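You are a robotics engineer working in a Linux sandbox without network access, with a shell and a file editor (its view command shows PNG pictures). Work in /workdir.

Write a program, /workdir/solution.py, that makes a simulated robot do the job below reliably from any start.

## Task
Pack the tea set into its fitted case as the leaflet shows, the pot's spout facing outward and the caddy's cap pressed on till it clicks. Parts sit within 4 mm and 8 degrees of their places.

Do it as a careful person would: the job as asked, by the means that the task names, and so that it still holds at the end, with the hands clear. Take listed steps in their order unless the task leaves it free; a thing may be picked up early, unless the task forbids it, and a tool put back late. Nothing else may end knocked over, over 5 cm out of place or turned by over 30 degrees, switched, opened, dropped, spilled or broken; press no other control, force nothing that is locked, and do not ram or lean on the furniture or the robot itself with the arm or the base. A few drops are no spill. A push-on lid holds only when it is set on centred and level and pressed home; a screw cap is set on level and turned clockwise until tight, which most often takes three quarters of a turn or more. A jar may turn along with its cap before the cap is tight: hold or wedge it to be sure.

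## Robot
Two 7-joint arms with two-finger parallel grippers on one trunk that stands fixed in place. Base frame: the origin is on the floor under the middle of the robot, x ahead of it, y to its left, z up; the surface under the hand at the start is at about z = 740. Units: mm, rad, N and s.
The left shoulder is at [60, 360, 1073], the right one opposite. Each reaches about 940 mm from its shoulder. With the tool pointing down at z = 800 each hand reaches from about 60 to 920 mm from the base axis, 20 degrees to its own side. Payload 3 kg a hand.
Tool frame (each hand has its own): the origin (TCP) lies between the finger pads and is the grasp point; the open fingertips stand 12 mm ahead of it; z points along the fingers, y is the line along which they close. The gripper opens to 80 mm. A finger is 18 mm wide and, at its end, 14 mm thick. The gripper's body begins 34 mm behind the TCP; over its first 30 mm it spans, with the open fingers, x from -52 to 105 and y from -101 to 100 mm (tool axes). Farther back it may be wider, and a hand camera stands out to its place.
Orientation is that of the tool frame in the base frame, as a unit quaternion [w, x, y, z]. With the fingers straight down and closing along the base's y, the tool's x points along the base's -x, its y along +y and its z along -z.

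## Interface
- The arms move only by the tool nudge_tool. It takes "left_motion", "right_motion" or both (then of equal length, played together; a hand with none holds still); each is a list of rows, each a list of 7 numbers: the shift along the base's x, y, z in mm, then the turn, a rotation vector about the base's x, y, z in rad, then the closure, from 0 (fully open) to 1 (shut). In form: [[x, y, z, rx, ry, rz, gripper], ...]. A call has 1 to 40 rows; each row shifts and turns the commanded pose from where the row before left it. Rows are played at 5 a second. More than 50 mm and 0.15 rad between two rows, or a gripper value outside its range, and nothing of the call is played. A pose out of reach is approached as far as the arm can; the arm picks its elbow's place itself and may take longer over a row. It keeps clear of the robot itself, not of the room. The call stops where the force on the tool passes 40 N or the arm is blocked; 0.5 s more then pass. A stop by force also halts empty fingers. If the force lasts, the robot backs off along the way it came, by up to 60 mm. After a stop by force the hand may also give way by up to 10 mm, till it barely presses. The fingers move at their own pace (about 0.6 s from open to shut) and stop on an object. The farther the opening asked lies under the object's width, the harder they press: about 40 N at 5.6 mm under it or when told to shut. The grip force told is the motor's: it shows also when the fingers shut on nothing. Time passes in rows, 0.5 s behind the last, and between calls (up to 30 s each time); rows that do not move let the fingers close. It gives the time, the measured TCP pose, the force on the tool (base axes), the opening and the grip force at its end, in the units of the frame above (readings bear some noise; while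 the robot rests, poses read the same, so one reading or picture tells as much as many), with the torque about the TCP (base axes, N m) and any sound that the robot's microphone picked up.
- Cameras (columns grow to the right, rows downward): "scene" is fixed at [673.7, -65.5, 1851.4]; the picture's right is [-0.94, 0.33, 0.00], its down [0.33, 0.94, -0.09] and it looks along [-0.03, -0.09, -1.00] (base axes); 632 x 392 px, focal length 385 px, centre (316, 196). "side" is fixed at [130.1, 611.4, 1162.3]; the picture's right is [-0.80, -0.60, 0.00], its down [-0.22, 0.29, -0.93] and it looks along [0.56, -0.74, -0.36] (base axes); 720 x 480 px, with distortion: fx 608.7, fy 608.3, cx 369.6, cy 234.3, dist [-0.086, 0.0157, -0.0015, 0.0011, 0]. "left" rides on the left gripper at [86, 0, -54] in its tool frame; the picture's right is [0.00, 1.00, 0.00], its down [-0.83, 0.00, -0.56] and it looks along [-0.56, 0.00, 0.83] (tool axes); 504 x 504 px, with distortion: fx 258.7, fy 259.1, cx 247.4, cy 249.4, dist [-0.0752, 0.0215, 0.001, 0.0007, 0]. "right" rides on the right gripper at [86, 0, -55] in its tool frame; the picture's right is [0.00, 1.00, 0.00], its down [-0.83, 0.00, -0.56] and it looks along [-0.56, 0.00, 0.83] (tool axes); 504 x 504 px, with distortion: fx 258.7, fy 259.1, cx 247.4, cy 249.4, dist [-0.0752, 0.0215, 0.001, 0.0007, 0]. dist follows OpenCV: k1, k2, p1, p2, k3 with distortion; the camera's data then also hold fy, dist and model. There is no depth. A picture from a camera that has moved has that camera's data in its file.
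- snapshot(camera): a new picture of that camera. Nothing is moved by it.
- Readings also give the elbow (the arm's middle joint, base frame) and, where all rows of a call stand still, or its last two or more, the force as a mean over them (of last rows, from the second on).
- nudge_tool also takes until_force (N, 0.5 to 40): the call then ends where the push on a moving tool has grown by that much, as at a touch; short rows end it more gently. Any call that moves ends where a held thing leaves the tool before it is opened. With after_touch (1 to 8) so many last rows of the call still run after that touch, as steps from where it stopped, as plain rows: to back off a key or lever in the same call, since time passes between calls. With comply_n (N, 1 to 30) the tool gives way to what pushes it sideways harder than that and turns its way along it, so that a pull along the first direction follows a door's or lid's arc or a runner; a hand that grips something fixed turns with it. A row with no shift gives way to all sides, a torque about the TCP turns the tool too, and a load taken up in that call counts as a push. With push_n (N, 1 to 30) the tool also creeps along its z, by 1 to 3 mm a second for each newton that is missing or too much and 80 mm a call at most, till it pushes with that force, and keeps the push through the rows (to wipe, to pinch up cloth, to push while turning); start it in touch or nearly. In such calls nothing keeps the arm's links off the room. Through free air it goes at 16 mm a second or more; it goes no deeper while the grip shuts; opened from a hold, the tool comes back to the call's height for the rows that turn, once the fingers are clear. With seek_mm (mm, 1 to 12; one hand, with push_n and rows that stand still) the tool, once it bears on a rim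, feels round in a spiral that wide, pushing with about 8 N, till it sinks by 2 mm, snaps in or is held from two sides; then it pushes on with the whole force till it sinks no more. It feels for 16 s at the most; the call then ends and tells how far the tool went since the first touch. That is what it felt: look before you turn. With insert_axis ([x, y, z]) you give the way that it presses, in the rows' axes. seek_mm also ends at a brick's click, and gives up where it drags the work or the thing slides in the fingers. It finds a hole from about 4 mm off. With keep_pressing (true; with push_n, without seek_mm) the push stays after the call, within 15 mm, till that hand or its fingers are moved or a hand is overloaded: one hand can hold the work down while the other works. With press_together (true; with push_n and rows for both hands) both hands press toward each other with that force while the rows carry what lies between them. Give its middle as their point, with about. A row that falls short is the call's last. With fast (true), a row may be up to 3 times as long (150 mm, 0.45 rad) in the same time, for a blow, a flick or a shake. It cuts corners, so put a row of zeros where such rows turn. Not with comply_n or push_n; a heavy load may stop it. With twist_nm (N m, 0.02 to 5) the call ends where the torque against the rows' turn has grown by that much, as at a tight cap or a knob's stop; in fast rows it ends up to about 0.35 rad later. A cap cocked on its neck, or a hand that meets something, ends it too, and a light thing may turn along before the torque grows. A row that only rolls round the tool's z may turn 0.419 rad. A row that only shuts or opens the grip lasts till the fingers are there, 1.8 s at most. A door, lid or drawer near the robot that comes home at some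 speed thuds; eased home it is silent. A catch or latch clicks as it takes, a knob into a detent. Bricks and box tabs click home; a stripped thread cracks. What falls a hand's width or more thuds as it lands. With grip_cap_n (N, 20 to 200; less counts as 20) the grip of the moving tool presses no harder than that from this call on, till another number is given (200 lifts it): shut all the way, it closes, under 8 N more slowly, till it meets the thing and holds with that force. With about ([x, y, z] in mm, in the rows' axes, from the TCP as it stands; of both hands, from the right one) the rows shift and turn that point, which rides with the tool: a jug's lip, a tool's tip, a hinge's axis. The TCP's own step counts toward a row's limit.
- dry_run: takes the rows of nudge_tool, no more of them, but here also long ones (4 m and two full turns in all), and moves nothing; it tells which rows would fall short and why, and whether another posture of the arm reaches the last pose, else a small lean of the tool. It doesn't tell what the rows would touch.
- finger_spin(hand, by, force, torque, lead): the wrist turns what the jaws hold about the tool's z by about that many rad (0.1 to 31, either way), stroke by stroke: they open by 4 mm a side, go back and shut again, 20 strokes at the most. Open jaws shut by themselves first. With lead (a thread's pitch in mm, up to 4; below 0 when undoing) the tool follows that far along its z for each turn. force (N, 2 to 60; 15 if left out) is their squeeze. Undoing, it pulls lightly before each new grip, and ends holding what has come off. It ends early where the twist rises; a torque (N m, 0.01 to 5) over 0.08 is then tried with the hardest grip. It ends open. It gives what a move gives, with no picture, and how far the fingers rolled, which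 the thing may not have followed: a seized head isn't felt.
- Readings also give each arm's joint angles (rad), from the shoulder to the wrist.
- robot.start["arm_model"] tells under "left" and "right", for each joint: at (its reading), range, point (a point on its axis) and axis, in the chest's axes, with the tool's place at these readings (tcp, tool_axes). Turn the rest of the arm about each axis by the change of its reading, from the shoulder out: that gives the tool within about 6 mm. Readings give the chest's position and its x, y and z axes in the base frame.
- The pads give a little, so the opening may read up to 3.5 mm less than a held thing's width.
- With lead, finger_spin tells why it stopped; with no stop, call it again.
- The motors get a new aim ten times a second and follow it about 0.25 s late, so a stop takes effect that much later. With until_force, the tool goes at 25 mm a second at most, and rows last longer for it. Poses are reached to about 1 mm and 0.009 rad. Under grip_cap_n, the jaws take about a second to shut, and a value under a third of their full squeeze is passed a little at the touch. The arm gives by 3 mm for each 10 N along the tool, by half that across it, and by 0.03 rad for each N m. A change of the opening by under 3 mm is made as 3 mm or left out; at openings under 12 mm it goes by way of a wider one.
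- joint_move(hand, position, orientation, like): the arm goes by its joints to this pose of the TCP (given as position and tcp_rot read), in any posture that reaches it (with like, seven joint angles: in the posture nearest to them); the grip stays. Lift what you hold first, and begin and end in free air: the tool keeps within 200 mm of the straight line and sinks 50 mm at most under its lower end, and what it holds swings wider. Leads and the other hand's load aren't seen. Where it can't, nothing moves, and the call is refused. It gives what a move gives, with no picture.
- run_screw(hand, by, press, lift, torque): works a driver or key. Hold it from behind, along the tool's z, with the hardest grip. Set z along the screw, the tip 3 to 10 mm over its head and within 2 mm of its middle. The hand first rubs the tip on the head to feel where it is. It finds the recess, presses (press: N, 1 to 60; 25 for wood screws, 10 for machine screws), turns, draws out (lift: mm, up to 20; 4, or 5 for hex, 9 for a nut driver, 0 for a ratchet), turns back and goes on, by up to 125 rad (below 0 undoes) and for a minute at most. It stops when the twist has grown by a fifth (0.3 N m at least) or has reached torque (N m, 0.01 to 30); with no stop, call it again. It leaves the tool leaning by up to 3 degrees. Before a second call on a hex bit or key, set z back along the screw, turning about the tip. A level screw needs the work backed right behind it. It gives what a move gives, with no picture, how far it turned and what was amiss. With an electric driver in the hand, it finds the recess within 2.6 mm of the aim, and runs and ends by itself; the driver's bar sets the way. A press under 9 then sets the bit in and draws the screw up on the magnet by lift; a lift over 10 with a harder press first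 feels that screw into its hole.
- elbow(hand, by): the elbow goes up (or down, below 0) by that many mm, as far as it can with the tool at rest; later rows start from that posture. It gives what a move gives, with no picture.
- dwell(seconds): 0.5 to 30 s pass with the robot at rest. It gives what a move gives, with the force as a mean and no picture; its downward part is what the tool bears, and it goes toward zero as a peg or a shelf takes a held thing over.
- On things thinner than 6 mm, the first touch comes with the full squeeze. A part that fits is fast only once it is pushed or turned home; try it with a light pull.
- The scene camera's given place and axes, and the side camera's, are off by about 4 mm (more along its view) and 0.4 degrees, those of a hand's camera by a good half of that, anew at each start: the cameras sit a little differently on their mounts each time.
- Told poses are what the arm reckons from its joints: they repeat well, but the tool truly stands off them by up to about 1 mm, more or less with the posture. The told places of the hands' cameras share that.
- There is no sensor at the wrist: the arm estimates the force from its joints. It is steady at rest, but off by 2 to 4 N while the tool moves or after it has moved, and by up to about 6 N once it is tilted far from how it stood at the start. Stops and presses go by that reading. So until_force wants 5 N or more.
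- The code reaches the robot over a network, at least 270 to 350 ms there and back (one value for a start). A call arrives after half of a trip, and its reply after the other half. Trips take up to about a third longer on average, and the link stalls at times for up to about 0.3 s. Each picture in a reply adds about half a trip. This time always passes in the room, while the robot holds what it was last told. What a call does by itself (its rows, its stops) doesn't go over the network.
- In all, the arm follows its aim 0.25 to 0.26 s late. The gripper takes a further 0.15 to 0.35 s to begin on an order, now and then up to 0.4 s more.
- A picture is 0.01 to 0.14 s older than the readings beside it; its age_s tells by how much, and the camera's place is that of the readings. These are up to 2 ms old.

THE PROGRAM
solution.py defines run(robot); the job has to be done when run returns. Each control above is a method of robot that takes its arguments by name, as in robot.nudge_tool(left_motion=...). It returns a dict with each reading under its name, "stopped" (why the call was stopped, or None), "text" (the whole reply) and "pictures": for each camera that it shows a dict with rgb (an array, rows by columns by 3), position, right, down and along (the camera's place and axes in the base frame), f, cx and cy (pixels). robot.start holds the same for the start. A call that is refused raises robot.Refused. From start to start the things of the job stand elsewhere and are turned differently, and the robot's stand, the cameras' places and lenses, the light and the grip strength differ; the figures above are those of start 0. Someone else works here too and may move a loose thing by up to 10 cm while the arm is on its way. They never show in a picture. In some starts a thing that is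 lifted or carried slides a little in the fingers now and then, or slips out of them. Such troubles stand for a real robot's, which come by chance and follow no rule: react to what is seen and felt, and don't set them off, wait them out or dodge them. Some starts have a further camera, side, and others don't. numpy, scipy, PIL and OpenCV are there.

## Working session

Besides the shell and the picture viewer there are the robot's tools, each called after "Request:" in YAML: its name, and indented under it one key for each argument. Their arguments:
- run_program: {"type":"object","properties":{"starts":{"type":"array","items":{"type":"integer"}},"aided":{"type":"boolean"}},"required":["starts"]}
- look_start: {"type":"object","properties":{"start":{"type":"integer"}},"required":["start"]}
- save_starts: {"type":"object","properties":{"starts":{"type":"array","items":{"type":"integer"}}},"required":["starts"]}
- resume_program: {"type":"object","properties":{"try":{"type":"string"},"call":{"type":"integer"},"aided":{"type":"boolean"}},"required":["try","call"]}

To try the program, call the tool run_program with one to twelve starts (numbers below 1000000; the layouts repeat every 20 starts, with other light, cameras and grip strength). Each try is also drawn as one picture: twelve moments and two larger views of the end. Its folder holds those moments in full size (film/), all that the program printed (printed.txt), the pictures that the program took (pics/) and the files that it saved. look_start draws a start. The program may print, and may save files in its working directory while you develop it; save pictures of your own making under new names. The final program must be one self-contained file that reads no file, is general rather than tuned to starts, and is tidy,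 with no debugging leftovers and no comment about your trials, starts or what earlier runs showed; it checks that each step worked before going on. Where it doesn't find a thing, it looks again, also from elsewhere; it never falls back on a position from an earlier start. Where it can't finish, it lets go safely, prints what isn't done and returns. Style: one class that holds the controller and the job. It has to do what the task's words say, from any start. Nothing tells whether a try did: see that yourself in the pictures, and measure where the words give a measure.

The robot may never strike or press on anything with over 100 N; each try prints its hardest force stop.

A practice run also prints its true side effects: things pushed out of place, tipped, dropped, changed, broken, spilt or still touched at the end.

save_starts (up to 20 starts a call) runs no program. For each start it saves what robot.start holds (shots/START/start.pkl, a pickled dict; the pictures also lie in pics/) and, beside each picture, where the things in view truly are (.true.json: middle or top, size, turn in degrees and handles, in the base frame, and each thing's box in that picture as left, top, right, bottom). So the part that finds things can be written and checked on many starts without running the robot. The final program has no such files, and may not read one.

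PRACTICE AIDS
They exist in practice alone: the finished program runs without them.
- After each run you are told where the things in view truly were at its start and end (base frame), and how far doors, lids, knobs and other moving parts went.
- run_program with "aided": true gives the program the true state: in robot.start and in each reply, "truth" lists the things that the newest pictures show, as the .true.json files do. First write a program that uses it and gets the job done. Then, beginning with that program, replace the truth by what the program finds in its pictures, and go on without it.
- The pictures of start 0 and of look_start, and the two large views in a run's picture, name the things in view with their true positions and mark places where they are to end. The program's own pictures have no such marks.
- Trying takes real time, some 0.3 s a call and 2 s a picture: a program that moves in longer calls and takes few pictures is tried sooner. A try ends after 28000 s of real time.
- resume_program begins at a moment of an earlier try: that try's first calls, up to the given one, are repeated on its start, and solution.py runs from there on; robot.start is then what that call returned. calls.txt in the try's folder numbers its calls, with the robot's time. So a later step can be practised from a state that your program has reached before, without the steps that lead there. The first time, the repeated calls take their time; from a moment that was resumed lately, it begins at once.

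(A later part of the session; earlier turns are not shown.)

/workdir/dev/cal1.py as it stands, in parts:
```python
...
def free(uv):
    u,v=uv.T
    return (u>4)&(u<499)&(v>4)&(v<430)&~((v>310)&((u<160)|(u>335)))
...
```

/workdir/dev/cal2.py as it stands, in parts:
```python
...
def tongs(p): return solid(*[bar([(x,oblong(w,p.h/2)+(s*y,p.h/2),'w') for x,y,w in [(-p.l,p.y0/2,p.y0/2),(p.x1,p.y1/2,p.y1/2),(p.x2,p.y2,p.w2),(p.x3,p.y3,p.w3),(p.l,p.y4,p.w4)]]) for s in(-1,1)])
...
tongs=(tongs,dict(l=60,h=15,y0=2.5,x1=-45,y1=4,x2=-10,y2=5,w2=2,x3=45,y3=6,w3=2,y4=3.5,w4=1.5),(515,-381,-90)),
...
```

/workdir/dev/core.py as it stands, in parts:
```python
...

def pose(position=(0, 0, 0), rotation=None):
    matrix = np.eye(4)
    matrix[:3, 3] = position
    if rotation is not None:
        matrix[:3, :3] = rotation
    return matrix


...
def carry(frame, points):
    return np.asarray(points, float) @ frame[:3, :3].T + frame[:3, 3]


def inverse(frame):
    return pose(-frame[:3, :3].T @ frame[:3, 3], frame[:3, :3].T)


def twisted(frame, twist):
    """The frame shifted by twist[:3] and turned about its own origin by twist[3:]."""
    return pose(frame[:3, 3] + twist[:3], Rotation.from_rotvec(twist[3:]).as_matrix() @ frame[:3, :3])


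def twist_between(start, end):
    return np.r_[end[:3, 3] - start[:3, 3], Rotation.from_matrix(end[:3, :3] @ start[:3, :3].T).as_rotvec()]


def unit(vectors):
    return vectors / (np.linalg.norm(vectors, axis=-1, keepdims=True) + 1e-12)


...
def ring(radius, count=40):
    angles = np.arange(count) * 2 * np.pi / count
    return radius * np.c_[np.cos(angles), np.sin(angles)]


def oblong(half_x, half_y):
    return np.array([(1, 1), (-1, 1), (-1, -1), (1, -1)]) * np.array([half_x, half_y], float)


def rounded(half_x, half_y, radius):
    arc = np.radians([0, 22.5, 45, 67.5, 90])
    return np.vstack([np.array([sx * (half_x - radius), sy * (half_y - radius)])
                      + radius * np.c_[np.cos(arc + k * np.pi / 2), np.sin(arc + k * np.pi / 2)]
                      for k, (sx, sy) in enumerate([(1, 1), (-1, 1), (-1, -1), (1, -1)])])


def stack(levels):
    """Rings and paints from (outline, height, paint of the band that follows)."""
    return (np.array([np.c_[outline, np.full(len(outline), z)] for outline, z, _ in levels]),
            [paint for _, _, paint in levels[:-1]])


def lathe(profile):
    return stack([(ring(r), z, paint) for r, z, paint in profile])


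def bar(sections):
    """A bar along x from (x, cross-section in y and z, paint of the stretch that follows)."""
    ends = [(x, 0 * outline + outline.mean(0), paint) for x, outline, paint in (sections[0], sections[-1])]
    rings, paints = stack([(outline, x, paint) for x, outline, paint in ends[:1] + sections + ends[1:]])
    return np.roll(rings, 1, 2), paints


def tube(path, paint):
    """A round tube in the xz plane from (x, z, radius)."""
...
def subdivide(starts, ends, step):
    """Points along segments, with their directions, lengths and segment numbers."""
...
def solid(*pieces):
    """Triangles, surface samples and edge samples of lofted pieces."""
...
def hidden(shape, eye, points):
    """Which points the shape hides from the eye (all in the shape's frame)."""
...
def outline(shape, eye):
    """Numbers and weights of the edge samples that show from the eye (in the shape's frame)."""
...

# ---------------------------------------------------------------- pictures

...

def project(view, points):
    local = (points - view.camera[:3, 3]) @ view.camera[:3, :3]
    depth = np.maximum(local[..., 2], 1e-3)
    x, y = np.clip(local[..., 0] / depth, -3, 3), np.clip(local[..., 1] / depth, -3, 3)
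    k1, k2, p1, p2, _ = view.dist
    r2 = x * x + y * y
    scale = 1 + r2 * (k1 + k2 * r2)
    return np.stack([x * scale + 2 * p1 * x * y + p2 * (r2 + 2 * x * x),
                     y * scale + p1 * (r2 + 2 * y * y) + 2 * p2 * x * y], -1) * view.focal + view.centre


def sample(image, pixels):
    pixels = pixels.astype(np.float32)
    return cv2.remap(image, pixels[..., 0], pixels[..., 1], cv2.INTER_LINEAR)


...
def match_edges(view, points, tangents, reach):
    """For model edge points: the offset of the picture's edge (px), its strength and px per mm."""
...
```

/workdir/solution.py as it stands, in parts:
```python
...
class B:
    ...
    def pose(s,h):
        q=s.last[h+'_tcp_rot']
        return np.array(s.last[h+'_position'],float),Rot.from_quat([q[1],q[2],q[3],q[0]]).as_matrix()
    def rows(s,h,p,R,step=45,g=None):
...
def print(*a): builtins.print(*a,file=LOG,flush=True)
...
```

Request:
run_program:
  starts: [24,25,26,27,28,29,30,34]
  aided: true

```text
start 24: the program ran to its end; ended at 70 s after 45 calls; force stops 0; side effects: none; picture: runs/006_start24/film.png
truly, at the start (base frame, mm): small clay pot middle [710.0, 145.0, 775.0], turned -82.0 degrees; steel infuser middle [739.0, 292.0, 768.0], turned 103.0 degrees; clay pot lid middle [628.0, 100.0, 761.0], turned -90.0 degrees; pale green serving jug middle [715.0, -305.0, 778.0], turned -90.0 degrees; bamboo sieve middle [635.0, -475.0, 760.0], turned -90.0 degrees; blue tea caddy middle [716.0, -538.0, 775.0], turned -72.0 degrees; pale green tasting cup middle [625.0, 190.0, 767.0], turned -90.0 degrees; pale green tasting cup middle [635.0, 313.0, 767.0], turned 111.0 degrees; pale green tasting cup middle [630.0, -305.0, 767.0], turned -90.0 degrees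; pale green tasting cup middle [580.0, -376.0, 767.0], turned 177.0 degrees; square bamboo saucer middle [545.0, 105.0, 753.0], turned -96.0 degrees; square bamboo saucer middle [349.0, 259.0, 744.0], turned 166.0 degrees; square bamboo saucer middle [545.0, 275.0, 753.0], turned -88.0 degrees; square bamboo saucer middle [545.0, -305.0, 753.0], turned -84.0 degrees; bamboo tongs middle [595.0, -602.0, 747.0], turned 142.0 degrees; bamboo pot brush middle [522.0, -430.0, 756.0], turned -90.0 degrees
truly, at the end (base frame, mm): small clay pot middle [710.0, 145.0, 775.0], turned -82.0 degrees; steel infuser middle [739.0, 292.0, 768.0], turned 103.0 degrees; clay pot lid middle [628.0, 100.0, 761.0], turned -90.0 degrees; pale green serving jug middle [715.0, -305.0, 778.0], turned -90.0 degrees; bamboo sieve middle [635.0, -475.0, 760.0], turned -90.0 degrees; blue tea caddy middle [716.0, -538.0, 775.0], turned -72.0 degrees; pale green tasting cup middle [625.0, 190.0, 767.0], turned -90.0 degrees; pale green tasting cup middle [635.0, 313.0, 767.0], turned 111.0 degrees; pale green tasting cup middle [630.0, -305.0, 767.0], turned -90.0 degrees; pale green tasting cup middle [580.0, -376.0, 767.0], turned 177.0 degrees; square bamboo saucer middle [545.0, 105.0, 753.0], turned -96.0 degrees; square bamboo saucer middle [349.0, 259.0, 744.0], turned 166.0 degrees; square bamboo saucer middle [545.0, 275.0, 753.0], turned -88.0 degrees; square bamboo saucer middle [545.0, -305.0, 753.0], turned -84.0 degrees; bamboo tongs middle [595.0, -602.0, 747.0], turned 142.0 degrees; bamboo pot brush middle [522.0, -430.0, 756.0], turned -90.0 degrees

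start 25: the program ran to its end; ended at 71 s after 45 calls; force stops 0; side effects: none; picture: runs/006_start25/film.png
truly, at the start (base frame, mm): small clay pot middle [681.0, 255.0, 775.0], turned -158.0 degrees; steel infuser middle [677.0, 342.0, 768.0], turned -116.0 degrees; clay pot lid middle [578.0, 200.0, 761.0], turned -90.0 degrees; pale green serving jug middle [665.0, -205.0, 778.0], turned -90.0 degrees; bamboo sieve middle [576.0, -432.0, 756.0], turned -51.0 degrees; blue tea caddy middle [727.0, -423.0, 775.0], turned 134.0 degrees; pale green tasting cup middle [575.0, 290.0, 767.0], turned -90.0 degrees; pale green tasting cup middle [584.0, 416.0, 767.0], turned 37.0 degrees; pale green tasting cup middle [580.0, -205.0, 767.0], turned -90.0 degrees; pale green tasting cup middle [585.0, -290.0, 767.0], turned -90.0 degrees; square bamboo saucer middle [495.0, 205.0, 753.0], turned -96.0 degrees; square bamboo saucer middle [336.0, 380.0, 744.0], turned 145.0 degrees; square bamboo saucer middle [495.0, 375.0, 753.0], turned -88.0 degrees; square bamboo saucer middle [495.0, -205.0, 753.0], turned -84.0 degrees; bamboo tongs middle [515.0, -331.0, 756.0], turned -90.0 degrees; bamboo pot brush middle [472.0, -330.0, 756.0], turned -90.0 degrees
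truly, at the end (base frame, mm): small clay pot middle [681.0, 255.0, 775.0], turned -158.0 degrees; steel infuser middle [677.0, 342.0, 768.0], turned -116.0 degrees; clay pot lid middle [578.0, 200.0, 761.0], turned -90.0 degrees; pale green serving jug middle [665.0, -205.0, 778.0], turned -90.0 degrees; bamboo sieve middle [576.0, -432.0, 756.0], turned -51.0 degrees; blue tea caddy middle [727.0, -423.0, 775.0], turned 134.0 degrees; pale green tasting cup middle [575.0, 290.0, 767.0], turned -90.0 degrees; pale green tasting cup middle [584.0, 416.0, 767.0], turned 37.0 degrees; pale green tasting cup middle [580.0, -205.0, 767.0], turned -90.0 degrees; pale green tasting cup middle [585.0, -290.0, 767.0], turned -90.0 degrees; square bamboo saucer middle [495.0, 205.0, 753.0], turned -96.0 degrees; square bamboo saucer middle [336.0, 380.0, 744.0], turned 145.0 degrees; square bamboo saucer middle [495.0, 375.0, 753.0], turned -88.0 degrees; square bamboo saucer middle [495.0, -205.0, 753.0], turned -84.0 degrees; bamboo tongs middle [515.0, -331.0, 756.0], turned -90.0 degrees; bamboo pot brush middle [472.0, -330.0, 756.0], turned -90.0 degrees

start 26: the program ran to its end; ended at 71 s after 45 calls; force stops 0; side effects: none; picture: runs/006_start26/film.png
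truly, at the start (base frame, mm): small clay pot middle [680.0, 178.0, 775.0], turned -25.0 degrees; steel infuser middle [743.0, 282.0, 759.0], turned -123.0 degrees; clay pot lid middle [578.0, 100.0, 761.0], turned -90.0 degrees; pale green serving jug middle [665.0, -305.0, 778.0], turned -90.0 degrees; bamboo sieve middle [606.0, -509.0, 760.0], turned -95.0 degrees; blue tea caddy middle [682.0, -510.0, 779.0], turned -161.0 degrees; pale green tasting cup middle [575.0, 190.0, 767.0], turned -90.0 degrees; pale green tasting cup middle [598.0, 355.0, 759.0], turned 169.0 degrees; pale green tasting cup middle [580.0, -305.0, 767.0], turned -90.0 degrees; pale green tasting cup middle [585.0, -390.0, 767.0], turned -90.0 degrees; square bamboo saucer middle [495.0, 105.0, 753.0], turned -96.0 degrees; square bamboo saucer middle [334.0, 291.0, 744.0], turned 57.0 degrees; square bamboo saucer middle [501.0, 290.0, 753.0], turned -6.0 degrees; square bamboo saucer middle [495.0, -305.0, 753.0], turned -84.0 degrees; bamboo tongs middle [515.0, -431.0, 756.0], turned -90.0 degrees; bamboo pot brush middle [472.0, -430.0, 756.0], turned -90.0 degrees
truly, at the end (base frame, mm): small clay pot middle [680.0, 178.0, 775.0], turned -25.0 degrees; steel infuser middle [743.0, 282.0, 759.0], turned -123.0 degrees; clay pot lid middle [578.0, 100.0, 761.0], turned -90.0 degrees; pale green serving jug middle [665.0, -305.0, 778.0], turned -90.0 degrees; bamboo sieve middle [606.0, -509.0, 760.0], turned -95.0 degrees; blue tea caddy middle [682.0, -510.0, 779.0], turned -161.0 degrees; pale green tasting cup middle [575.0, 190.0, 767.0], turned -90.0 degrees; pale green tasting cup middle [598.0, 355.0, 759.0], turned 169.0 degrees; pale green tasting cup middle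 [580.0, -305.0, 767.0], turned -90.0 degrees; pale green tasting cup middle [585.0, -390.0, 767.0], turned -90.0 degrees; square bamboo saucer middle [495.0, 105.0, 753.0], turned -96.0 degrees; square bamboo saucer middle [334.0, 291.0, 744.0], turned 57.0 degrees; square bamboo saucer middle [501.0, 290.0, 753.0], turned -6.0 degrees; square bamboo saucer middle [495.0, -305.0, 753.0], turned -84.0 degrees; bamboo tongs middle [515.0, -431.0, 756.0], turned -90.0 degrees; bamboo pot brush middle [472.0, -430.0, 756.0], turned -90.0 degrees

start 27: the program ran to its end; ended at 71 s after 45 calls; force stops 0; side effects: none; picture: runs/006_start27/film.png
truly, at the start (base frame, mm): small clay pot middle [678.0, 174.0, 775.0], turned 81.0 degrees; steel infuser middle [682.0, 405.0, 759.0], turned 10.0 degrees; clay pot lid middle [578.0, 150.0, 761.0], turned -90.0 degrees; pale green serving jug middle [665.0, -255.0, 778.0], turned -90.0 degrees; bamboo sieve middle [585.0, -425.0, 760.0], turned -90.0 degrees; blue tea caddy middle [670.0, -425.0, 779.0], turned -90.0 degrees; pale green tasting cup middle [575.0, 240.0, 767.0], turned -90.0 degrees; pale green tasting cup middle [585.0, 325.0, 767.0], turned -90.0 degrees; pale green tasting cup middle [580.0, -255.0, 767.0], turned -90.0 degrees; pale green tasting cup middle [585.0, -340.0, 767.0], turned -90.0 degrees; square bamboo saucer middle [495.0, 155.0, 753.0], turned -96.0 degrees; square bamboo saucer middle [490.0, 240.0, 753.0], turned -92.0 degrees; square bamboo saucer middle [469.0, 348.0, 753.0], turned 137.0 degrees; square bamboo saucer middle [495.0, -255.0, 753.0], turned -84.0 degrees; bamboo tongs middle [515.0, -381.0, 756.0], turned -90.0 degrees; bamboo pot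 brush middle [472.0, -380.0, 756.0], turned -90.0 degrees
truly, at the end (base frame, mm): small clay pot middle [678.0, 174.0, 775.0], turned 81.0 degrees; steel infuser middle [682.0, 405.0, 759.0], turned 10.0 degrees; clay pot lid middle [578.0, 150.0, 761.0], turned -90.0 degrees; pale green serving jug middle [665.0, -255.0, 778.0], turned -90.0 degrees; bamboo sieve middle [585.0, -425.0, 760.0], turned -90.0 degrees; blue tea caddy middle [670.0, -425.0, 779.0], turned -90.0 degrees; pale green tasting cup middle [575.0, 240.0, 767.0], turned -90.0 degrees; pale green tasting cup middle [585.0, 325.0, 767.0], turned -90.0 degrees; pale green tasting cup middle [580.0, -255.0, 767.0], turned -90.0 degrees; pale green tasting cup middle [585.0, -340.0, 767.0], turned -90.0 degrees; square bamboo saucer middle [495.0, 155.0, 753.0], turned -96.0 degrees; square bamboo saucer middle [490.0, 240.0, 753.0], turned -92.0 degrees; square bamboo saucer middle [469.0, 348.0, 753.0], turned 137.0 degrees; square bamboo saucer middle [495.0, -255.0, 753.0], turned -84.0 degrees; bamboo tongs middle [515.0, -381.0, 756.0], turned -90.0 degrees; bamboo pot brush middle [472.0, -380.0, 756.0], turned -90.0 degrees

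start 28: the program ran to its end; ended at 70 s after 45 calls; force stops 0; side effects: none; picture: runs/006_start28/film.png
truly, at the start (base frame, mm): small clay pot middle [750.0, 253.0, 775.0], turned 69.0 degrees; steel infuser middle [734.0, 387.0, 768.0], turned 124.0 degrees; clay pot lid middle [628.0, 200.0, 761.0], turned -90.0 degrees; pale green serving jug middle [715.0, -205.0, 778.0], turned -90.0 degrees; bamboo sieve middle [635.0, -375.0, 760.0], turned -90.0 degrees; blue tea caddy middle [740.0, -391.0, 779.0], turned -69.0 degrees; pale green tasting cup middle [625.0, 290.0, 767.0], turned -90.0 degrees; pale green tasting cup middle [635.0, 375.0, 767.0], turned -90.0 degrees; pale green tasting cup middle [630.0, -205.0, 767.0], turned -90.0 degrees; pale green tasting cup middle [635.0, -290.0, 767.0], turned -90.0 degrees; square bamboo saucer middle [545.0, 205.0, 753.0], turned -96.0 degrees; square bamboo saucer middle [540.0, 290.0, 753.0], turned -92.0 degrees; square bamboo saucer middle [511.0, 391.0, 753.0], turned -104.0 degrees; square bamboo saucer middle [545.0, -205.0, 753.0], turned -84.0 degrees; bamboo tongs middle [561.0, -451.0, 753.0], turned 94.0 degrees; bamboo pot brush middle [522.0, -330.0, 756.0], turned -90.0 degrees
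truly, at the end (base frame, mm): small clay pot middle [750.0, 253.0, 775.0], turned 69.0 degrees; steel infuser middle [734.0, 387.0, 768.0], turned 124.0 degrees; clay pot lid middle [628.0, 200.0, 761.0], turned -90.0 degrees; pale green serving jug middle [715.0, -205.0, 778.0], turned -90.0 degrees; bamboo sieve middle [635.0, -375.0, 760.0], turned -90.0 degrees; blue tea caddy middle [740.0, -391.0, 779.0], turned -69.0 degrees; pale green tasting cup middle [625.0, 290.0, 767.0], turned -90.0 degrees; pale green tasting cup middle [635.0, 375.0, 767.0], turned -90.0 degrees; pale green tasting cup middle [630.0, -205.0, 767.0], turned -90.0 degrees; pale green tasting cup middle [635.0, -290.0, 767.0], turned -90.0 degrees; square bamboo saucer middle [545.0, 205.0, 753.0], turned -96.0 degrees; square bamboo saucer middle [540.0, 290.0, 753.0], turned -92.0 degrees; square bamboo saucer middle [511.0, 391.0, 753.0], turned -104.0 degrees; square bamboo saucer middle [545.0, -205.0, 753.0], turned -84.0 degrees; bamboo tongs middle [561.0, -451.0, 753.0], turned 94.0 degrees; bamboo pot brush middle [522.0, -330.0, 756.0], turned -90.0 degrees

start 29: the program ran to its end; ended at 73 s after 45 calls; force stops 0; side effects: none; picture: runs/006_start29/film.png
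truly, at the start (base frame, mm): small clay pot middle [769.0, 127.0, 775.0], turned 179.0 degrees; steel infuser middle [805.0, 219.0, 768.0], turned -18.0 degrees; clay pot lid middle [678.0, 50.0, 761.0], turned -90.0 degrees; pale green serving jug middle [765.0, -355.0, 778.0], turned -90.0 degrees; bamboo sieve middle [706.0, -529.0, 760.0], turned -91.0 degrees; blue tea caddy middle [790.0, -587.0, 775.0], turned -30.0 degrees; pale green tasting cup middle [675.0, 140.0, 767.0], turned -90.0 degrees; pale green tasting cup middle [731.0, 226.0, 767.0], turned -173.0 degrees; pale green tasting cup middle [680.0, -355.0, 767.0], turned -90.0 degrees; pale green tasting cup middle [685.0, -440.0, 767.0], turned -90.0 degrees; square bamboo saucer middle [595.0, 55.0, 753.0], turned -96.0 degrees; square bamboo saucer middle [590.0, 140.0, 753.0], turned -92.0 degrees; square bamboo saucer middle [573.0, 265.0, 753.0], turned -38.0 degrees; square bamboo saucer middle [595.0, -355.0, 753.0], turned -84.0 degrees; bamboo tongs middle [490.0, -560.0, 747.0], turned 148.0 degrees; bamboo pot brush middle [572.0, -480.0, 756.0], turned -90.0 degrees
truly, at the end (base frame, mm): small clay pot middle [769.0, 127.0, 775.0], turned 179.0 degrees; steel infuser middle [805.0, 219.0, 768.0], turned -18.0 degrees; clay pot lid middle [678.0, 50.0, 761.0], turned -90.0 degrees; pale green serving jug middle [765.0, -355.0, 778.0], turned -90.0 degrees; bamboo sieve middle [706.0, -529.0, 760.0], turned -91.0 degrees; blue tea caddy middle [790.0, -587.0, 775.0], turned -30.0 degrees; pale green tasting cup middle [675.0, 140.0, 767.0], turned -90.0 degrees; pale green tasting cup middle [731.0, 226.0, 767.0], turned -173.0 degrees; pale green tasting cup middle [680.0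, -355.0, 767.0], turned -90.0 degrees; pale green tasting cup middle [685.0, -440.0, 767.0], turned -90.0 degrees; square bamboo saucer middle [595.0, 55.0, 753.0], turned -96.0 degrees; square bamboo saucer middle [590.0, 140.0, 753.0], turned -92.0 degrees; square bamboo saucer middle [573.0, 265.0, 753.0], turned -38.0 degrees; square bamboo saucer middle [595.0, -355.0, 753.0], turned -84.0 degrees; bamboo tongs middle [490.0, -560.0, 747.0], turned 148.0 degrees; bamboo pot brush middle [572.0, -480.0, 756.0], turned -90.0 degrees

start 30: the program ran to its end; ended at 72 s after 45 calls; force stops 0; side effects: none; picture: runs/006_start30/film.png
truly, at the start (base frame, mm): small clay pot middle [660.0, 295.0, 775.0], turned -82.0 degrees; steel infuser middle [746.0, 442.0, 759.0], turned 88.0 degrees; clay pot lid middle [578.0, 250.0, 761.0], turned -90.0 degrees; pale green serving jug middle [665.0, -155.0, 778.0], turned -90.0 degrees; bamboo sieve middle [599.0, -358.0, 760.0], turned -166.0 degrees; blue tea caddy middle [670.0, -325.0, 779.0], turned -90.0 degrees; pale green tasting cup middle [575.0, 340.0, 767.0], turned -90.0 degrees; pale green tasting cup middle [576.0, 450.0, 767.0], turned 152.0 degrees; pale green tasting cup middle [580.0, -155.0, 767.0], turned -90.0 degrees; pale green tasting cup middle [603.0, -234.0, 767.0], turned -2.0 degrees; square bamboo saucer middle [495.0, 255.0, 753.0], turned -96.0 degrees; square bamboo saucer middle [490.0, 340.0, 753.0], turned -92.0 degrees; square bamboo saucer middle [428.0, 434.0, 749.0], turned 71.0 degrees; square bamboo saucer middle [495.0, -155.0, 753.0], turned -84.0 degrees; bamboo tongs middle [515.0, -281.0, 756.0], turned -90.0 degrees; bamboo pot brush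 middle [472.0, -280.0, 756.0], turned -90.0 degrees
truly, at the end (base frame, mm): small clay pot middle [660.0, 295.0, 775.0], turned -82.0 degrees; steel infuser middle [746.0, 442.0, 759.0], turned 88.0 degrees; clay pot lid middle [578.0, 250.0, 761.0], turned -90.0 degrees; pale green serving jug middle [665.0, -155.0, 778.0], turned -90.0 degrees; bamboo sieve middle [599.0, -358.0, 760.0], turned -166.0 degrees; blue tea caddy middle [670.0, -325.0, 779.0], turned -90.0 degrees; pale green tasting cup middle [575.0, 340.0, 767.0], turned -90.0 degrees; pale green tasting cup middle [576.0, 450.0, 767.0], turned 152.0 degrees; pale green tasting cup middle [580.0, -155.0, 767.0], turned -90.0 degrees; pale green tasting cup middle [603.0, -234.0, 767.0], turned -2.0 degrees; square bamboo saucer middle [495.0, 255.0, 753.0], turned -96.0 degrees; square bamboo saucer middle [490.0, 340.0, 753.0], turned -92.0 degrees; square bamboo saucer middle [428.0, 434.0, 749.0], turned 71.0 degrees; square bamboo saucer middle [495.0, -155.0, 753.0], turned -84.0 degrees; bamboo tongs middle [515.0, -281.0, 756.0], turned -90.0 degrees; bamboo pot brush middle [472.0, -280.0, 756.0], turned -90.0 degrees

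start 34: the program ran to its end; ended at 71 s after 45 calls; force stops 0; side effects: none; picture: runs/006_start34/film.png
truly, at the start (base frame, mm): small clay pot middle [660.0, 145.0, 775.0], turned -82.0 degrees; steel infuser middle [655.0, 242.0, 768.0], turned 122.0 degrees; clay pot lid middle [578.0, 100.0, 761.0], turned -90.0 degrees; pale green serving jug middle [665.0, -305.0, 778.0], turned -90.0 degrees; bamboo sieve middle [592.0, -511.0, 760.0], turned -9.0 degrees; blue tea caddy middle [670.0, -475.0, 779.0], turned -90.0 degrees; pale green tasting cup middle [575.0, 190.0, 767.0], turned -90.0 degrees; pale green tasting cup middle [546.0, 355.0, 759.0], turned 1.0 degrees; pale green tasting cup middle [580.0, -305.0, 767.0], turned -90.0 degrees; pale green tasting cup middle [585.0, -390.0, 767.0], turned -90.0 degrees; square bamboo saucer middle [495.0, 105.0, 753.0], turned -96.0 degrees; square bamboo saucer middle [490.0, 190.0, 753.0], turned -92.0 degrees; square bamboo saucer middle [347.0, 266.0, 744.0], turned 1.0 degrees; square bamboo saucer middle [495.0, -305.0, 753.0], turned -84.0 degrees; bamboo tongs middle [515.0, -431.0, 756.0], turned -90.0 degrees; bamboo pot brush middle [472.0, -430.0, 756.0], turned -90.0 degrees
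truly, at the end (base frame, mm): small clay pot middle [660.0, 145.0, 775.0], turned -82.0 degrees; steel infuser middle [655.0, 242.0, 768.0], turned 122.0 degrees; clay pot lid middle [578.0, 100.0, 761.0], turned -90.0 degrees; pale green serving jug middle [665.0, -305.0, 778.0], turned -90.0 degrees; bamboo sieve middle [592.0, -511.0, 760.0], turned -9.0 degrees; blue tea caddy middle [670.0, -475.0, 779.0], turned -90.0 degrees; pale green tasting cup middle [575.0, 190.0, 767.0], turned -90.0 degrees; pale green tasting cup middle [546.0, 355.0, 759.0], turned 1.0 degrees; pale green tasting cup middle [580.0, -305.0, 767.0], turned -90.0 degrees; pale green tasting cup middle [585.0, -390.0, 767.0], turned -90.0 degrees; square bamboo saucer middle [495.0, 105.0, 753.0], turned -96.0 degrees; square bamboo saucer middle [490.0, 190.0, 753.0], turned -92.0 degrees; square bamboo saucer middle [347.0, 266.0, 744.0], turned 1.0 degrees; square bamboo saucer middle [495.0, -305.0, 753.0], turned -84.0 degrees; bamboo tongs middle [515.0, -431.0, 756.0], turned -90.0 degrees; bamboo pot brush middle [472.0, -430.0, 756.0], turned -90.0 degrees
```

```bash
cd /workdir; ls runs; cat runs/*_start29/log.txt | cut -c1-200 | grep -v None
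```

```text
002_start11
003_start11
004_start11
005_start11
006_start24
006_start25
006_start26
006_start27
006_start28
006_start29
006_start30
006_start34
```

```bash
cd /workdir
mkdir -p src; python3 - <<'E'
s=open('dev/core.py').read()
a=s.index('# ---------------------------------------------------------------- pictures')
open('src/p1.py','w').write('''"""Packs the tea set into its fitted case in the order of the leaflet.

Lengths are in mm and poses are 4 x 4 matrices in the base frame. The parts and the case are found by
fitting their shapes to the edges in the hand cameras' pictures.
"""
from itertools import product
'''+s[:a])
E
cat > src/p2.py <<'E'
# ---------------------------------------------------------------- the tea set

TABLE_HEIGHT = 740.0
TRAY_THICKNESS = 9.0
CASE_HEIGHT = 38.0


def jug_shape():
    lip = 4.3 * np.clip(1 - np.abs((np.arange(40) * 9 + 180) % 360 - 180) / 30, 0, 1)[:, None] ** 1.5 * ring(1)
    return solid(stack([(ring(0), 0, 'green'), (ring(17.9), 0, 'green'), (ring(23.2), 43.5, 'green'),
                        (ring(25) + lip, 58, 'green'), (ring(22.7) + lip, 58, 'green'), (ring(21.2), 43.5, 'green'),
                        (ring(16.5), 4.5, 'shade'), (ring(0), 4.5, 'shade')]))


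def tongs_shape():
    arm = [(-60, 1.35, 1.35), (-46.5, 2.15, 2.15), (-12, 5.1, 1.5), (45, 6.3, 1.6), (60, 4.5, 1.5)]
    return solid(*[bar([(x, oblong(half, 7.5) + (side * y, 7.5), 'cane') for x, y, half in arm]) for side in (-1, 1)])


def brush_shape():
    sections = [(-55, 5.5, 6, 'bamboo'), (-52, 7, 7.5, 'bamboo'), (16, 7, 7.5, 'bamboo'), (18, 6.4, 6.4, 'brass'),
                (25.3, 6.4, 6.4, 'bristle'), (54.5, 6.2, 6.2, 'bristle')]
    return solid(bar([(x, rounded(wide, high, 2.6) + (0, 7.5), paint) for x, wide, high, paint in sections]))


SHAPES = {
    'pot': solid(
        lathe([(0, 0, 'clay'), (26, 0, 'clay'), (29.3, 4, 'clay'), (29.4, 45, 'clay'), (27.6, 51.6, 'clay'),
               (17.4, 52, 'clay'), (17.3, 49, 'shade'), (26, 44, 'shade'), (0, 4, 'shade')]),
        tube([(28, 18.5, 4.5), (37, 23, 4.2), (45.5, 33.5, 3.6), (53.5, 42, 3)], 'clay'),
        tube([(-28, 42.6, 3), (-38.3, 45.5, 3), (-46.5, 41.5, 3), (-47.8, 29.5, 3), (-40.6, 20, 3), (-28, 15.2, 3)],
             'clay')),
    'jug': jug_shape(),
    'caddy': solid(lathe([(0, 0, 'blue'), (22, 0, 'blue'), (22, 48, 'brass'), (21.2, 50.5, 'brass'),
                          (19, 60, 'brass'), (18.2, 60, 'shade'), (19.5, 43, 'shade'), (0, 43, 'shade')])),
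    'cap': solid(lathe([(0, 13, 'blue'), (20, 13, 'blue'), (21, 0, 'blue'), (22.3, 0, 'blue'), (22.3, 14.2, 'blue'),
                        (20.8, 15.2, 'blue'), (0, 15.2, 'blue')])),
    'sieve': solid(lathe([(0, 0, 'steel'), (15, 0, 'steel'), (21.5, 13, 'bamboo'), (27, 13, 'bamboo'),
                          (27, 22, 'bamboo'), (22.4, 22, 'bamboo'), (19.6, 12, 'steel'), (14.2, 1.2, 'steel'),
                          (0, 1.2, 'steel')])),
    'infuser': solid(lathe([(0, 0, 'steel'), (15.3, 0, 'steel'), (16.3, 29.5, 'steel'), (20.5, 29.5, 'steel'),
                            (20.5, 38.3, 'steel'), (16.8, 38.3, 'steel'), (14.2, 2, 'steel'), (0, 2, 'steel')])),
    'lid': solid(lathe([(0, 0, 'clay'), (14.5, 0, 'clay'), (14.5, 7, 'clay'), (21, 7, 'clay'), (21, 9, 'clay'),
                        (5.6, 12.6, 'clay'), (6.4, 22.4, 'clay'), (3.8, 23.7, 'clay'), (0, 24.2, 'clay')])),
    'cup': solid(lathe([(0, 0, 'green'), (14.5, 0, 'green'), (25, 36, 'glaze'), (23.8, 36, 'glaze'),
                        (14.7, 2.5, 'glaze'), (0, 2.5, 'glaze')])),
    'saucer': solid(
        stack([(rounded(0, 0, 0), 0, 'bamboo'), (rounded(25, 25, 6.5), 0, 'bamboo'),
               (rounded(25, 25, 6.5), 8, 'bamboo'), (rounded(0, 0, 0), 8, 'bamboo')]),
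        lathe([(19.1, 7.9, 'bamboo'), (19.1, 8.1, 'bamboo'), (17.5, 8.1, 'bamboo'), (17.5, 7.9, 'bamboo')])),
    'tongs': tongs_shape(),
    'brush': brush_shape(),
}

# The case's frame lies in the middle of the foam's top, the pot's pocket at +x and +y.
CASE_OUTLINE = oblong(102, 150)
FOAM_OUTLINE = oblong(97.1, 145.1)
POCKETS = [ring(30.5) + (52, 75), oblong(6.5, 56) + (52, 76), ring(22.5) + (52, -28), ring(22.9) + (52, -100),
           ring(23.5) + (-19.2, 102), ring(23.5) + (-19.2, 36),
           oblong(26, 26) + (-19.2, -68), oblong(11.9, 48) + (-19.2, -68),
           oblong(9, 61) + (-76.2, 68), oblong(18, 15) + (-76.2, 68),
           oblong(8, 56) + (-76.2, -70), oblong(18, 15) + (-76.2, -70)]
TRAY_OUTLINE = oblong(120, 410)


def depth_in(polygon, points):
    """How far the points lie inside a convex, anticlockwise polygon (below 0: outside)."""
    inward = unit(np.roll(polygon, -1, 0) - polygon)[:, ::-1] * [-1, 1]
    return (points[:, :2] @ inward.T - np.sum(polygon * inward, 1)).min(1)


def depth_in_pockets(points):
    return np.max([depth_in(pocket, points) for pocket in POCKETS], 0)


def plate(border, holes, paint, step):
    """A flat, level shape with holes."""
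    corners = [np.c_[polygon, np.zeros(len(polygon))] for polygon in [border] + holes]
    points, tangents, lengths, _ = subdivide(np.vstack(corners), np.vstack([np.roll(c, -1, 0) for c in corners]), 4.0)
    skin = np.array(list(product(*[np.arange(-half + 1, half, step) for half in border[0]], [0.0])))
    for hole in holes:
        keep = depth_in(hole, points) < 0.5
        points, tangents, lengths, skin = points[keep], tangents[keep], lengths[keep], skin[depth_in(hole, skin) < 0]
    up = np.tile(Z, (len(points), 1))
    return Record(triangles=np.zeros((0, 3, 3)), facing=np.zeros((0, 3)), points=points, tangents=tangents,
                  lengths=lengths, one=up, other=up, marked=np.ones(len(points)), skin=skin,
                  normals=np.tile(Z, (len(skin), 1)), paints=np.full(len(skin), paint), corners=corners[0],
                  middle=np.zeros(3), radius=np.linalg.norm(border[0]))


CASE = plate(FOAM_OUTLINE, POCKETS, 'foam', 4.0)
TRAY = plate(TRAY_OUTLINE, [], 'tray', 7.0)


E
cat > src/p3.py <<'E'
# ---------------------------------------------------------------- the hand

FINGERTIP = 12.0
FULL_GAP = 80.0


def hand_boxes(narrow, wide):
    """Boxes (low and high corner, tool frame) round the hand with its fingers anywhere between two gaps."""
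    boxes = [[(-21, -103, -70), (21, 103, -34)], [(-24, -105, -112), (24, 105, -70)],
             [(-53, -15, -84), (-21, 15, -43)], [(70, -15, -84), (108, 15, -45)], [(21, -7, -100), (70, 7, -66)],
             [(-50, -100, -155), (70, 100, -112)], [(-55, -55, -270), (55, 55, -155)]]
    for half, inner, outer, back, front in [(9, 0, 14, -3, FINGERTIP), (9.5, 0, 18, -9, -3),
                                            (10.5, 8, 22, -15, -9), (10.5, 10, 26, -34, -15)]:
        boxes += [[(-half, narrow / 2 + inner, back), (half, wide / 2 + outer, front)],
                  [(-half, -wide / 2 - outer, back), (half, -narrow / 2 - inner, front)]]
    return np.array(boxes, float)


def box_corners(box):
    return np.array(list(product(*box.T)))


# ---------------------------------------------------------------- pictures

def make_view(picture, tool, camera, gap):
    """A hand camera's picture with its edge strengths and the pixels that the hand leaves free."""
    rgb = picture['rgb'].astype(np.float32)
    smooth = cv2.GaussianBlur(rgb, (0, 0), 0.7)
    light = cv2.GaussianBlur(rgb.mean(2), (0, 0), 4) + 25
    channels = smooth @ np.array([[0.33, 0.9, 0.4], [0.33, -0.9, 0.4], [0.33, 0, -0.8]], np.float32)
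    gx, gy = (cv2.Scharr(channels, -1, *order) / (32 * light[..., None]) for order in ((1, 0), (0, 1)))
    view = Record(rgb=smooth, tensor=np.dstack([(gx * gx).sum(2), (gx * gy).sum(2), (gy * gy).sum(2)]),
                  tool=tool, camera=camera, focal=np.array([picture['f'], picture.get('fy', picture['f'])]),
                  centre=np.array([picture['cx'], picture['cy']]), dist=np.array(picture.get('dist', np.zeros(5))))
    view.free = np.zeros(rgb.shape[:2], np.uint8)
    view.free[4:-4, 4:-4] = 1
    boxes = hand_boxes(gap, gap)
    for box in [boxes[0], *boxes[7:]]:
        corners = box_corners(box)
        points = np.vstack([corners, subdivide(corners[[0, 1, 4, 5]], corners[[2, 3, 6, 7]], 20.0)[0]])
        cv2.fillConvexPoly(view.free, cv2.convexHull(project(view, carry(tool, points)).astype(np.int32)), 0)
    view.free = cv2.erode(view.free, np.ones((7, 7), np.uint8))
    return view


def camera_pose(picture):
    axes = np.array([picture[key] for key in ('right', 'down', 'along')], float).T
    return pose(picture['position'], Rotation.from_matrix(axes).as_matrix())


E
python3 - <<'E'
s=open('dev/core.py').read()
a=s.index('def project(')
open('src/p3.py','a').write(s[a:]+'''

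def look_up(image, pixels):
    pixels = np.rint(pixels).astype(int)
    return image[np.clip(pixels[..., 1], 0, image.shape[0] - 1), np.clip(pixels[..., 0], 0, image.shape[1] - 1)]


def in_sight(view, points, blockers):
    """Which points show in the view past the hand and the blockers, a list of (shape, frame)."""
    eye = view.camera[:3, 3]
    shown = look_up(view.free, project(view, points)) > 0
    rays = unit(points - eye)
    for shape, frame in blockers:
        local_eye, local = carry(inverse(frame), eye), carry(inverse(frame), points)
        if shape is CASE:
            below = np.flatnonzero(shown & (local[:, 2] < -0.5))
            crossing = local_eye + (local[below] - local_eye) * (local_eye[2] / (local_eye[2] - local[below, 2:]))
            inside = depth_in(CASE_OUTLINE, local[below]) > 0
            shown[below] = np.where(inside, depth_in_pockets(crossing) > 1, depth_in(CASE_OUTLINE, crossing) < -1)
        else:
            near = np.linalg.norm(np.cross(carry(frame, shape.middle) - eye, rays), axis=1) < shape.radius
            near = np.flatnonzero(shown & near)
            if len(near):
                shown[near] = ~hidden(shape, local_eye, local[near])
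    return shown


def edges_in_sight(view, shape, frame, blockers):
    """Numbers and weights of the shape's edge samples that show in the view."""
    if np.linalg.norm(project(view, carry(frame, shape.middle)) - view.centre) > 330 + 2 * shape.radius:
        return np.zeros(0, int), np.zeros(0)
    numbers, weights = outline(shape, carry(inverse(frame), view.camera[:3, 3]))
    shown = in_sight(view, carry(frame, shape.points[numbers]), blockers)
    return numbers[shown], weights[shown]


def edge_equations(view, shape, frame, numbers, weights, reach):
    """Rows (px per twist of the frame), offsets (px) and weights of the edge samples' matches."""
    points = carry(frame, shape.points[numbers])
    offsets, strengths, slopes = match_edges(view, points, shape.tangents[numbers] @ frame[:3, :3].T, reach)
    trust = strengths ** 2 / (strengths ** 2 + 0.03 ** 2) / (1 + (2 * offsets / max(reach, 1.5)) ** 2)
    return np.c_[slopes, np.cross(points - frame[:3, 3], slopes)], offsets, weights * trust / 4


def fit(shape, frame, views, spread, reaches, blockers=(), expected=None, axes=np.eye(3)):
    """The shape's pose that matches the views' edges.

    spread is how far (mm, degrees) it may lie from the expected pose along and about the given axes.
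    """
    expected = frame if expected is None else expected
    scaled = np.kron(np.eye(2), axes.T) / np.r_[spread[:3], np.radians(spread[3:])][:, None]
    prior = scaled.T @ scaled
    for step, reach in enumerate(reaches):
        if step % 2 == 0:
            sights = [(view, *edges_in_sight(view, shape, frame, blockers)) for view in views]
        matrix, vector = prior.copy(), prior @ twist_between(frame, expected)
        for view, numbers, weights in sights:
            if len(numbers):
                rows, offsets, trust = edge_equations(view, shape, frame, numbers, weights, reach)
                matrix += rows.T @ (rows * trust[:, None])
                vector += rows.T @ (offsets * trust)
        frame = twisted(frame, np.linalg.solve(matrix, vector))
    return frame


def calibrate(views, case):
    """The case's pose and the twist of the camera on its mount (camera axes) that make the views agree."""
    told = [view.camera for view in views]
    prior = 1 / np.r_[100, 100, 1, 1e-4, 1e-4, 1, [3] * 3, [0.005] * 3, ([0.4] * 3 + [0.0007] * 3) * len(views)] ** 2
    first, state = case, np.zeros(len(prior))
    for reach in (8, 8, 6, 4, 3, 2, 2, 1.5, 1, 1, 1):
        matrix, vector = np.diag(prior), -prior * state
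        for k, view in enumerate(views):
            own = slice(12 + 6 * k, 18 + 6 * k)
            view.camera = told[k] @ twisted(pose(), state[6:12] + state[own])
            numbers, weights = edges_in_sight(view, CASE, case, ())
            if len(numbers):
                moves, offsets, trust = edge_equations(view, CASE, case, numbers, weights, reach)
                turns = moves[:, 3:] + np.cross(case[:3, 3] - view.camera[:3, 3], moves[:, :3])
                rows = np.zeros((len(moves), len(prior)))
                rows[:, :6] = moves
                rows[:, 6:12] = rows[:, own] = -np.c_[moves[:, :3] @ told[k][:3, :3], turns @ told[k][:3, :3]]
                matrix += rows.T @ (rows * trust[:, None])
                vector += rows.T @ (offsets * trust)
        state += np.linalg.solve(matrix, vector)
        case = twisted(first, state[:6])
    return case, twisted(pose(), state[6:12])


''')
E
cat > dev/data.py <<'E'
import sys,pickle,glob,json,time
_src=''.join(open(f).read() for f in sorted(glob.glob('/workdir/src/p[1-4].py')))
exec(compile(_src,'SRC','exec')); open('/workdir/dev/SRC.py','w').write(_src)
np.set_printoptions(precision=2,suppress=True,linewidth=170)
NAME={'pot':'pot','infuser':'infuser','lid':'lid','jug':'jug','sieve':'sieve','caddy':'caddy','cup':'cup','saucer':'saucer','tongs':'tongs','brush':'brush'}
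def toolof(r,h):
    q=r[h+'_tcp_rot']; return pose(r[h+'_position'],Rotation.from_quat(q[1:]+q[:1]).as_matrix())
def load(n,verbose=False):
    L=pickle.load(open(glob.glob(f'/workdir/runs/006_start{n}/log.pkl')[0],'rb')); S=L.pop()['start']
    truth={}
    for l in L:
        for t in l['snap']['truth']: truth[(t['name'],tuple(t['centre']))]=t
    truth=list(truth.values())
    lid=[t for t in truth if 'lid' in t['name']][0]['centre']; case0=pose([lid[0]-4.8,lid[1]-200,787])
    out=Record(truth=truth,views=[],L=L,S=S)
    for h in ('right','left'):
        mount=inverse(toolof(S,h))@camera_pose(S['pictures'][h])
        mk=lambda l,corr: make_view(l['pic'],camera_pose(l['pic'])@inverse(mount),camera_pose(l['pic'])@corr,80)
        case,corr=calibrate([mk(l,pose()) for l in L if l['cam']==h and l['tag']=='case'],case0)
        if verbose: print(n,h,twist_between(case0,case)*[1,1,1,57,57,57],twist_between(pose(),corr)*[1,1,1,57,57,57],mount[:3,3],(mount@corr)[:3,3])
        for l in L:
            if l['cam']==h:
                v=mk(l,corr); v.tag=l['tag']; v.hand=h; out.views.append(v)
    out.case=case
    return out
STARTS=[24,25,26,27,28,29,30,34]
def show(v,items,scale=2):
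    im=cv2.resize(v.rgb[:,:,::-1],None,fx=scale,fy=scale,interpolation=cv2.INTER_CUBIC); im=(255*(im.clip(0,255)/255)**.65).astype(np.uint8)
    c,_=cv2.findContours(cv2.resize(v.free,None,fx=scale,fy=scale,interpolation=0),cv2.RETR_LIST,cv2.CHAIN_APPROX_SIMPLE); cv2.drawContours(im,c,-1,(255,255,0),1)
    for k,(shape,T) in enumerate(items):
        i,w=edges_in_sight(v,shape,T,items[:k]+items[k+1:])
        for u in project(v,carry(T,shape.points[i])): cv2.circle(im,tuple((((u+.5)*scale-.5)*16).round().astype(int).tolist()),12,(255,0,255),-1,cv2.LINE_AA,4)
    return im[::-1,::-1].copy()
def mosaic(ims,n,path='/workdir/view/a.jpg'):
    ims=list(ims); ims+=[ims[0]*0]*(-len(ims)%n)
    cv2.imwrite(path,np.vstack([np.hstack(ims[i:i+n]) for i in range(0,len(ims),n)]),[1,90])
E
cat > dev/t1.py <<'E'
from data import *
ims=[]
for n in STARTS:
    d=load(n,True)
    if n in(24,29):
        v,u=np.mgrid[0:480,0:1000]; P=carry(d.case,np.stack([380-v*1.0,500-u*1.0,-38+0*u],-1))
        R=[np.where(look_up(x.free,project(x,P))[...,None]>0,sample(x.rgb,project(x,P)),np.nan) for x in d.views]
        import warnings; warnings.simplefilter('ignore')
        im=np.nan_to_num(np.nanmedian(R,0))[:,:,::-1]; im=(255*(im.clip(0,255)/255)**.65).astype(np.uint8).copy()
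        for k in range(-500,501,50):
            cv2.putText(im,str(k),(500-k-10,10),0,.35,(0,255,255),1); cv2.putText(im,str(k),(0,380-k+4),0,.35,(0,255,255),1)
            for k2 in range(-100,381,50): cv2.circle(im,(500-k,380-k2),1,(0,255,0),-1)
        ims.append(im)
mosaic(ims,2)
E
cd dev; time python3 t1.py
```

```text
24 right [-0.55 -0.25  0.   -0.    0.   -0.04] [-1.37 -4.75 -2.19 -0.11  0.27  0.13] [ 85.71  -0.2  -54.93] [ 90.87  -1.59 -54.06]
24 left [ 0.68 -0.59  1.13 -0.    0.   -0.05] [-2.85 -0.23  3.23 -0.27  0.08  0.04] [ 85.4   -0.37 -56.3 ] [ 83.76  -3.22 -53.51]
25 right [ 0.08  0.11 -0.24  0.    0.   -0.02] [ 0.32  1.08 -0.71 -0.18  0.09  0.06] [ 85.6   0.2 -54.8] [ 85.11   0.52 -55.99]
25 left [ 0.18  0.45  0.97 -0.    0.   -0.05] [-1.02 -1.42  7.23  0.02 -0.05 -0.11] [ 86.     0.63 -55.7 ] [ 83.1   -0.38 -48.93]
26 right [ 1.03 -0.18 -0.04  0.    0.   -0.13] [ 0.62 -2.05 -0.36 -0.01  0.22  0.04] [ 85.49   0.13 -55.07] [ 87.39   0.75 -54.22]
26 left [ 0.02 -0.41  0.45 -0.    0.   -0.06] [-0.97 -1.94 -0.3   0.16 -0.04  0.07] [ 85.9  -0.5 -55.9] [ 87.67  -1.47 -55.06]
27 right [ 0.64 -0.24  0.18 -0.   -0.    0.24] [-0.96  1.99  1.79 -0.05  0.12 -0.06] [ 85.48  -0.18 -55.04] [ 82.83  -1.13 -54.68]
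27 left [ 0.13 -0.31 -0.2  -0.    0.    0.06] [ 1.37 -1.04 -7.61 -0.28 -0.11 -0.18] [ 85.2    0.13 -55.6 ] [ 90.34   1.5  -61.31]
28 right [ 0.49  0.12  0.3   0.    0.   -0.11] [ 0.19 -0.23  1.54 -0.07  0.08  0.02] [ 85.5  -0.1 -54.9] [ 84.82   0.09 -53.49]
28 left [-0.18  1.23  0.8   0.    0.   -0.03] [-1.27 -0.21  1.61 -0.03 -0.22 -0.09] [ 86.01  -0.13 -55.43] [ 85.28  -1.39 -53.98]
29 right [ 0.23 -0.48  0.26  0.    0.   -0.18] [ 0.3  -1.12 -0.58 -0.02  0.34 -0.07] [ 85.6    0.03 -55.  ] [ 86.86   0.33 -54.85]
29 left [ 1.27  1.53  0.2  -0.    0.    0.17] [-1.55 -0.16 -1.57 -0.14  0.08 -0.1 ] [ 85.     0.34 -56.1 ] [ 86.01  -1.21 -57.31]
30 right [-0.3   0.03  0.1  -0.    0.    0.02] [ 0.87  0.14 -1.15 -0.14  0.14  0.08] [ 85.8  -0.1 -55. ] [ 86.34   0.77 -56.03]
30 left [ 0.11  0.34  0.64 -0.    0.   -0.04] [ 0.18  1.65 -2.36 -0.27  0.12  0.06] [ 85.4   0.4 -56.2] [ 85.36   0.58 -59.08]
34 right [-0.21 -0.04  0.03  0.    0.    0.06] [ 0.68  3.19 -2.03 -0.26  0.3   0.11] [ 85.9  -0.1 -54.9] [ 84.4    0.58 -58.37]
34 left [ 0.73  0.41  0.76 -0.    0.    0.17] [ 0.24 -1.33  2.43 -0.05 -0.12 -0.12] [ 85.5   0.1 -56.4] [ 85.24   0.34 -53.65]
real	0m10.920s
user	0m9.851s
sys	0m1.330s
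```

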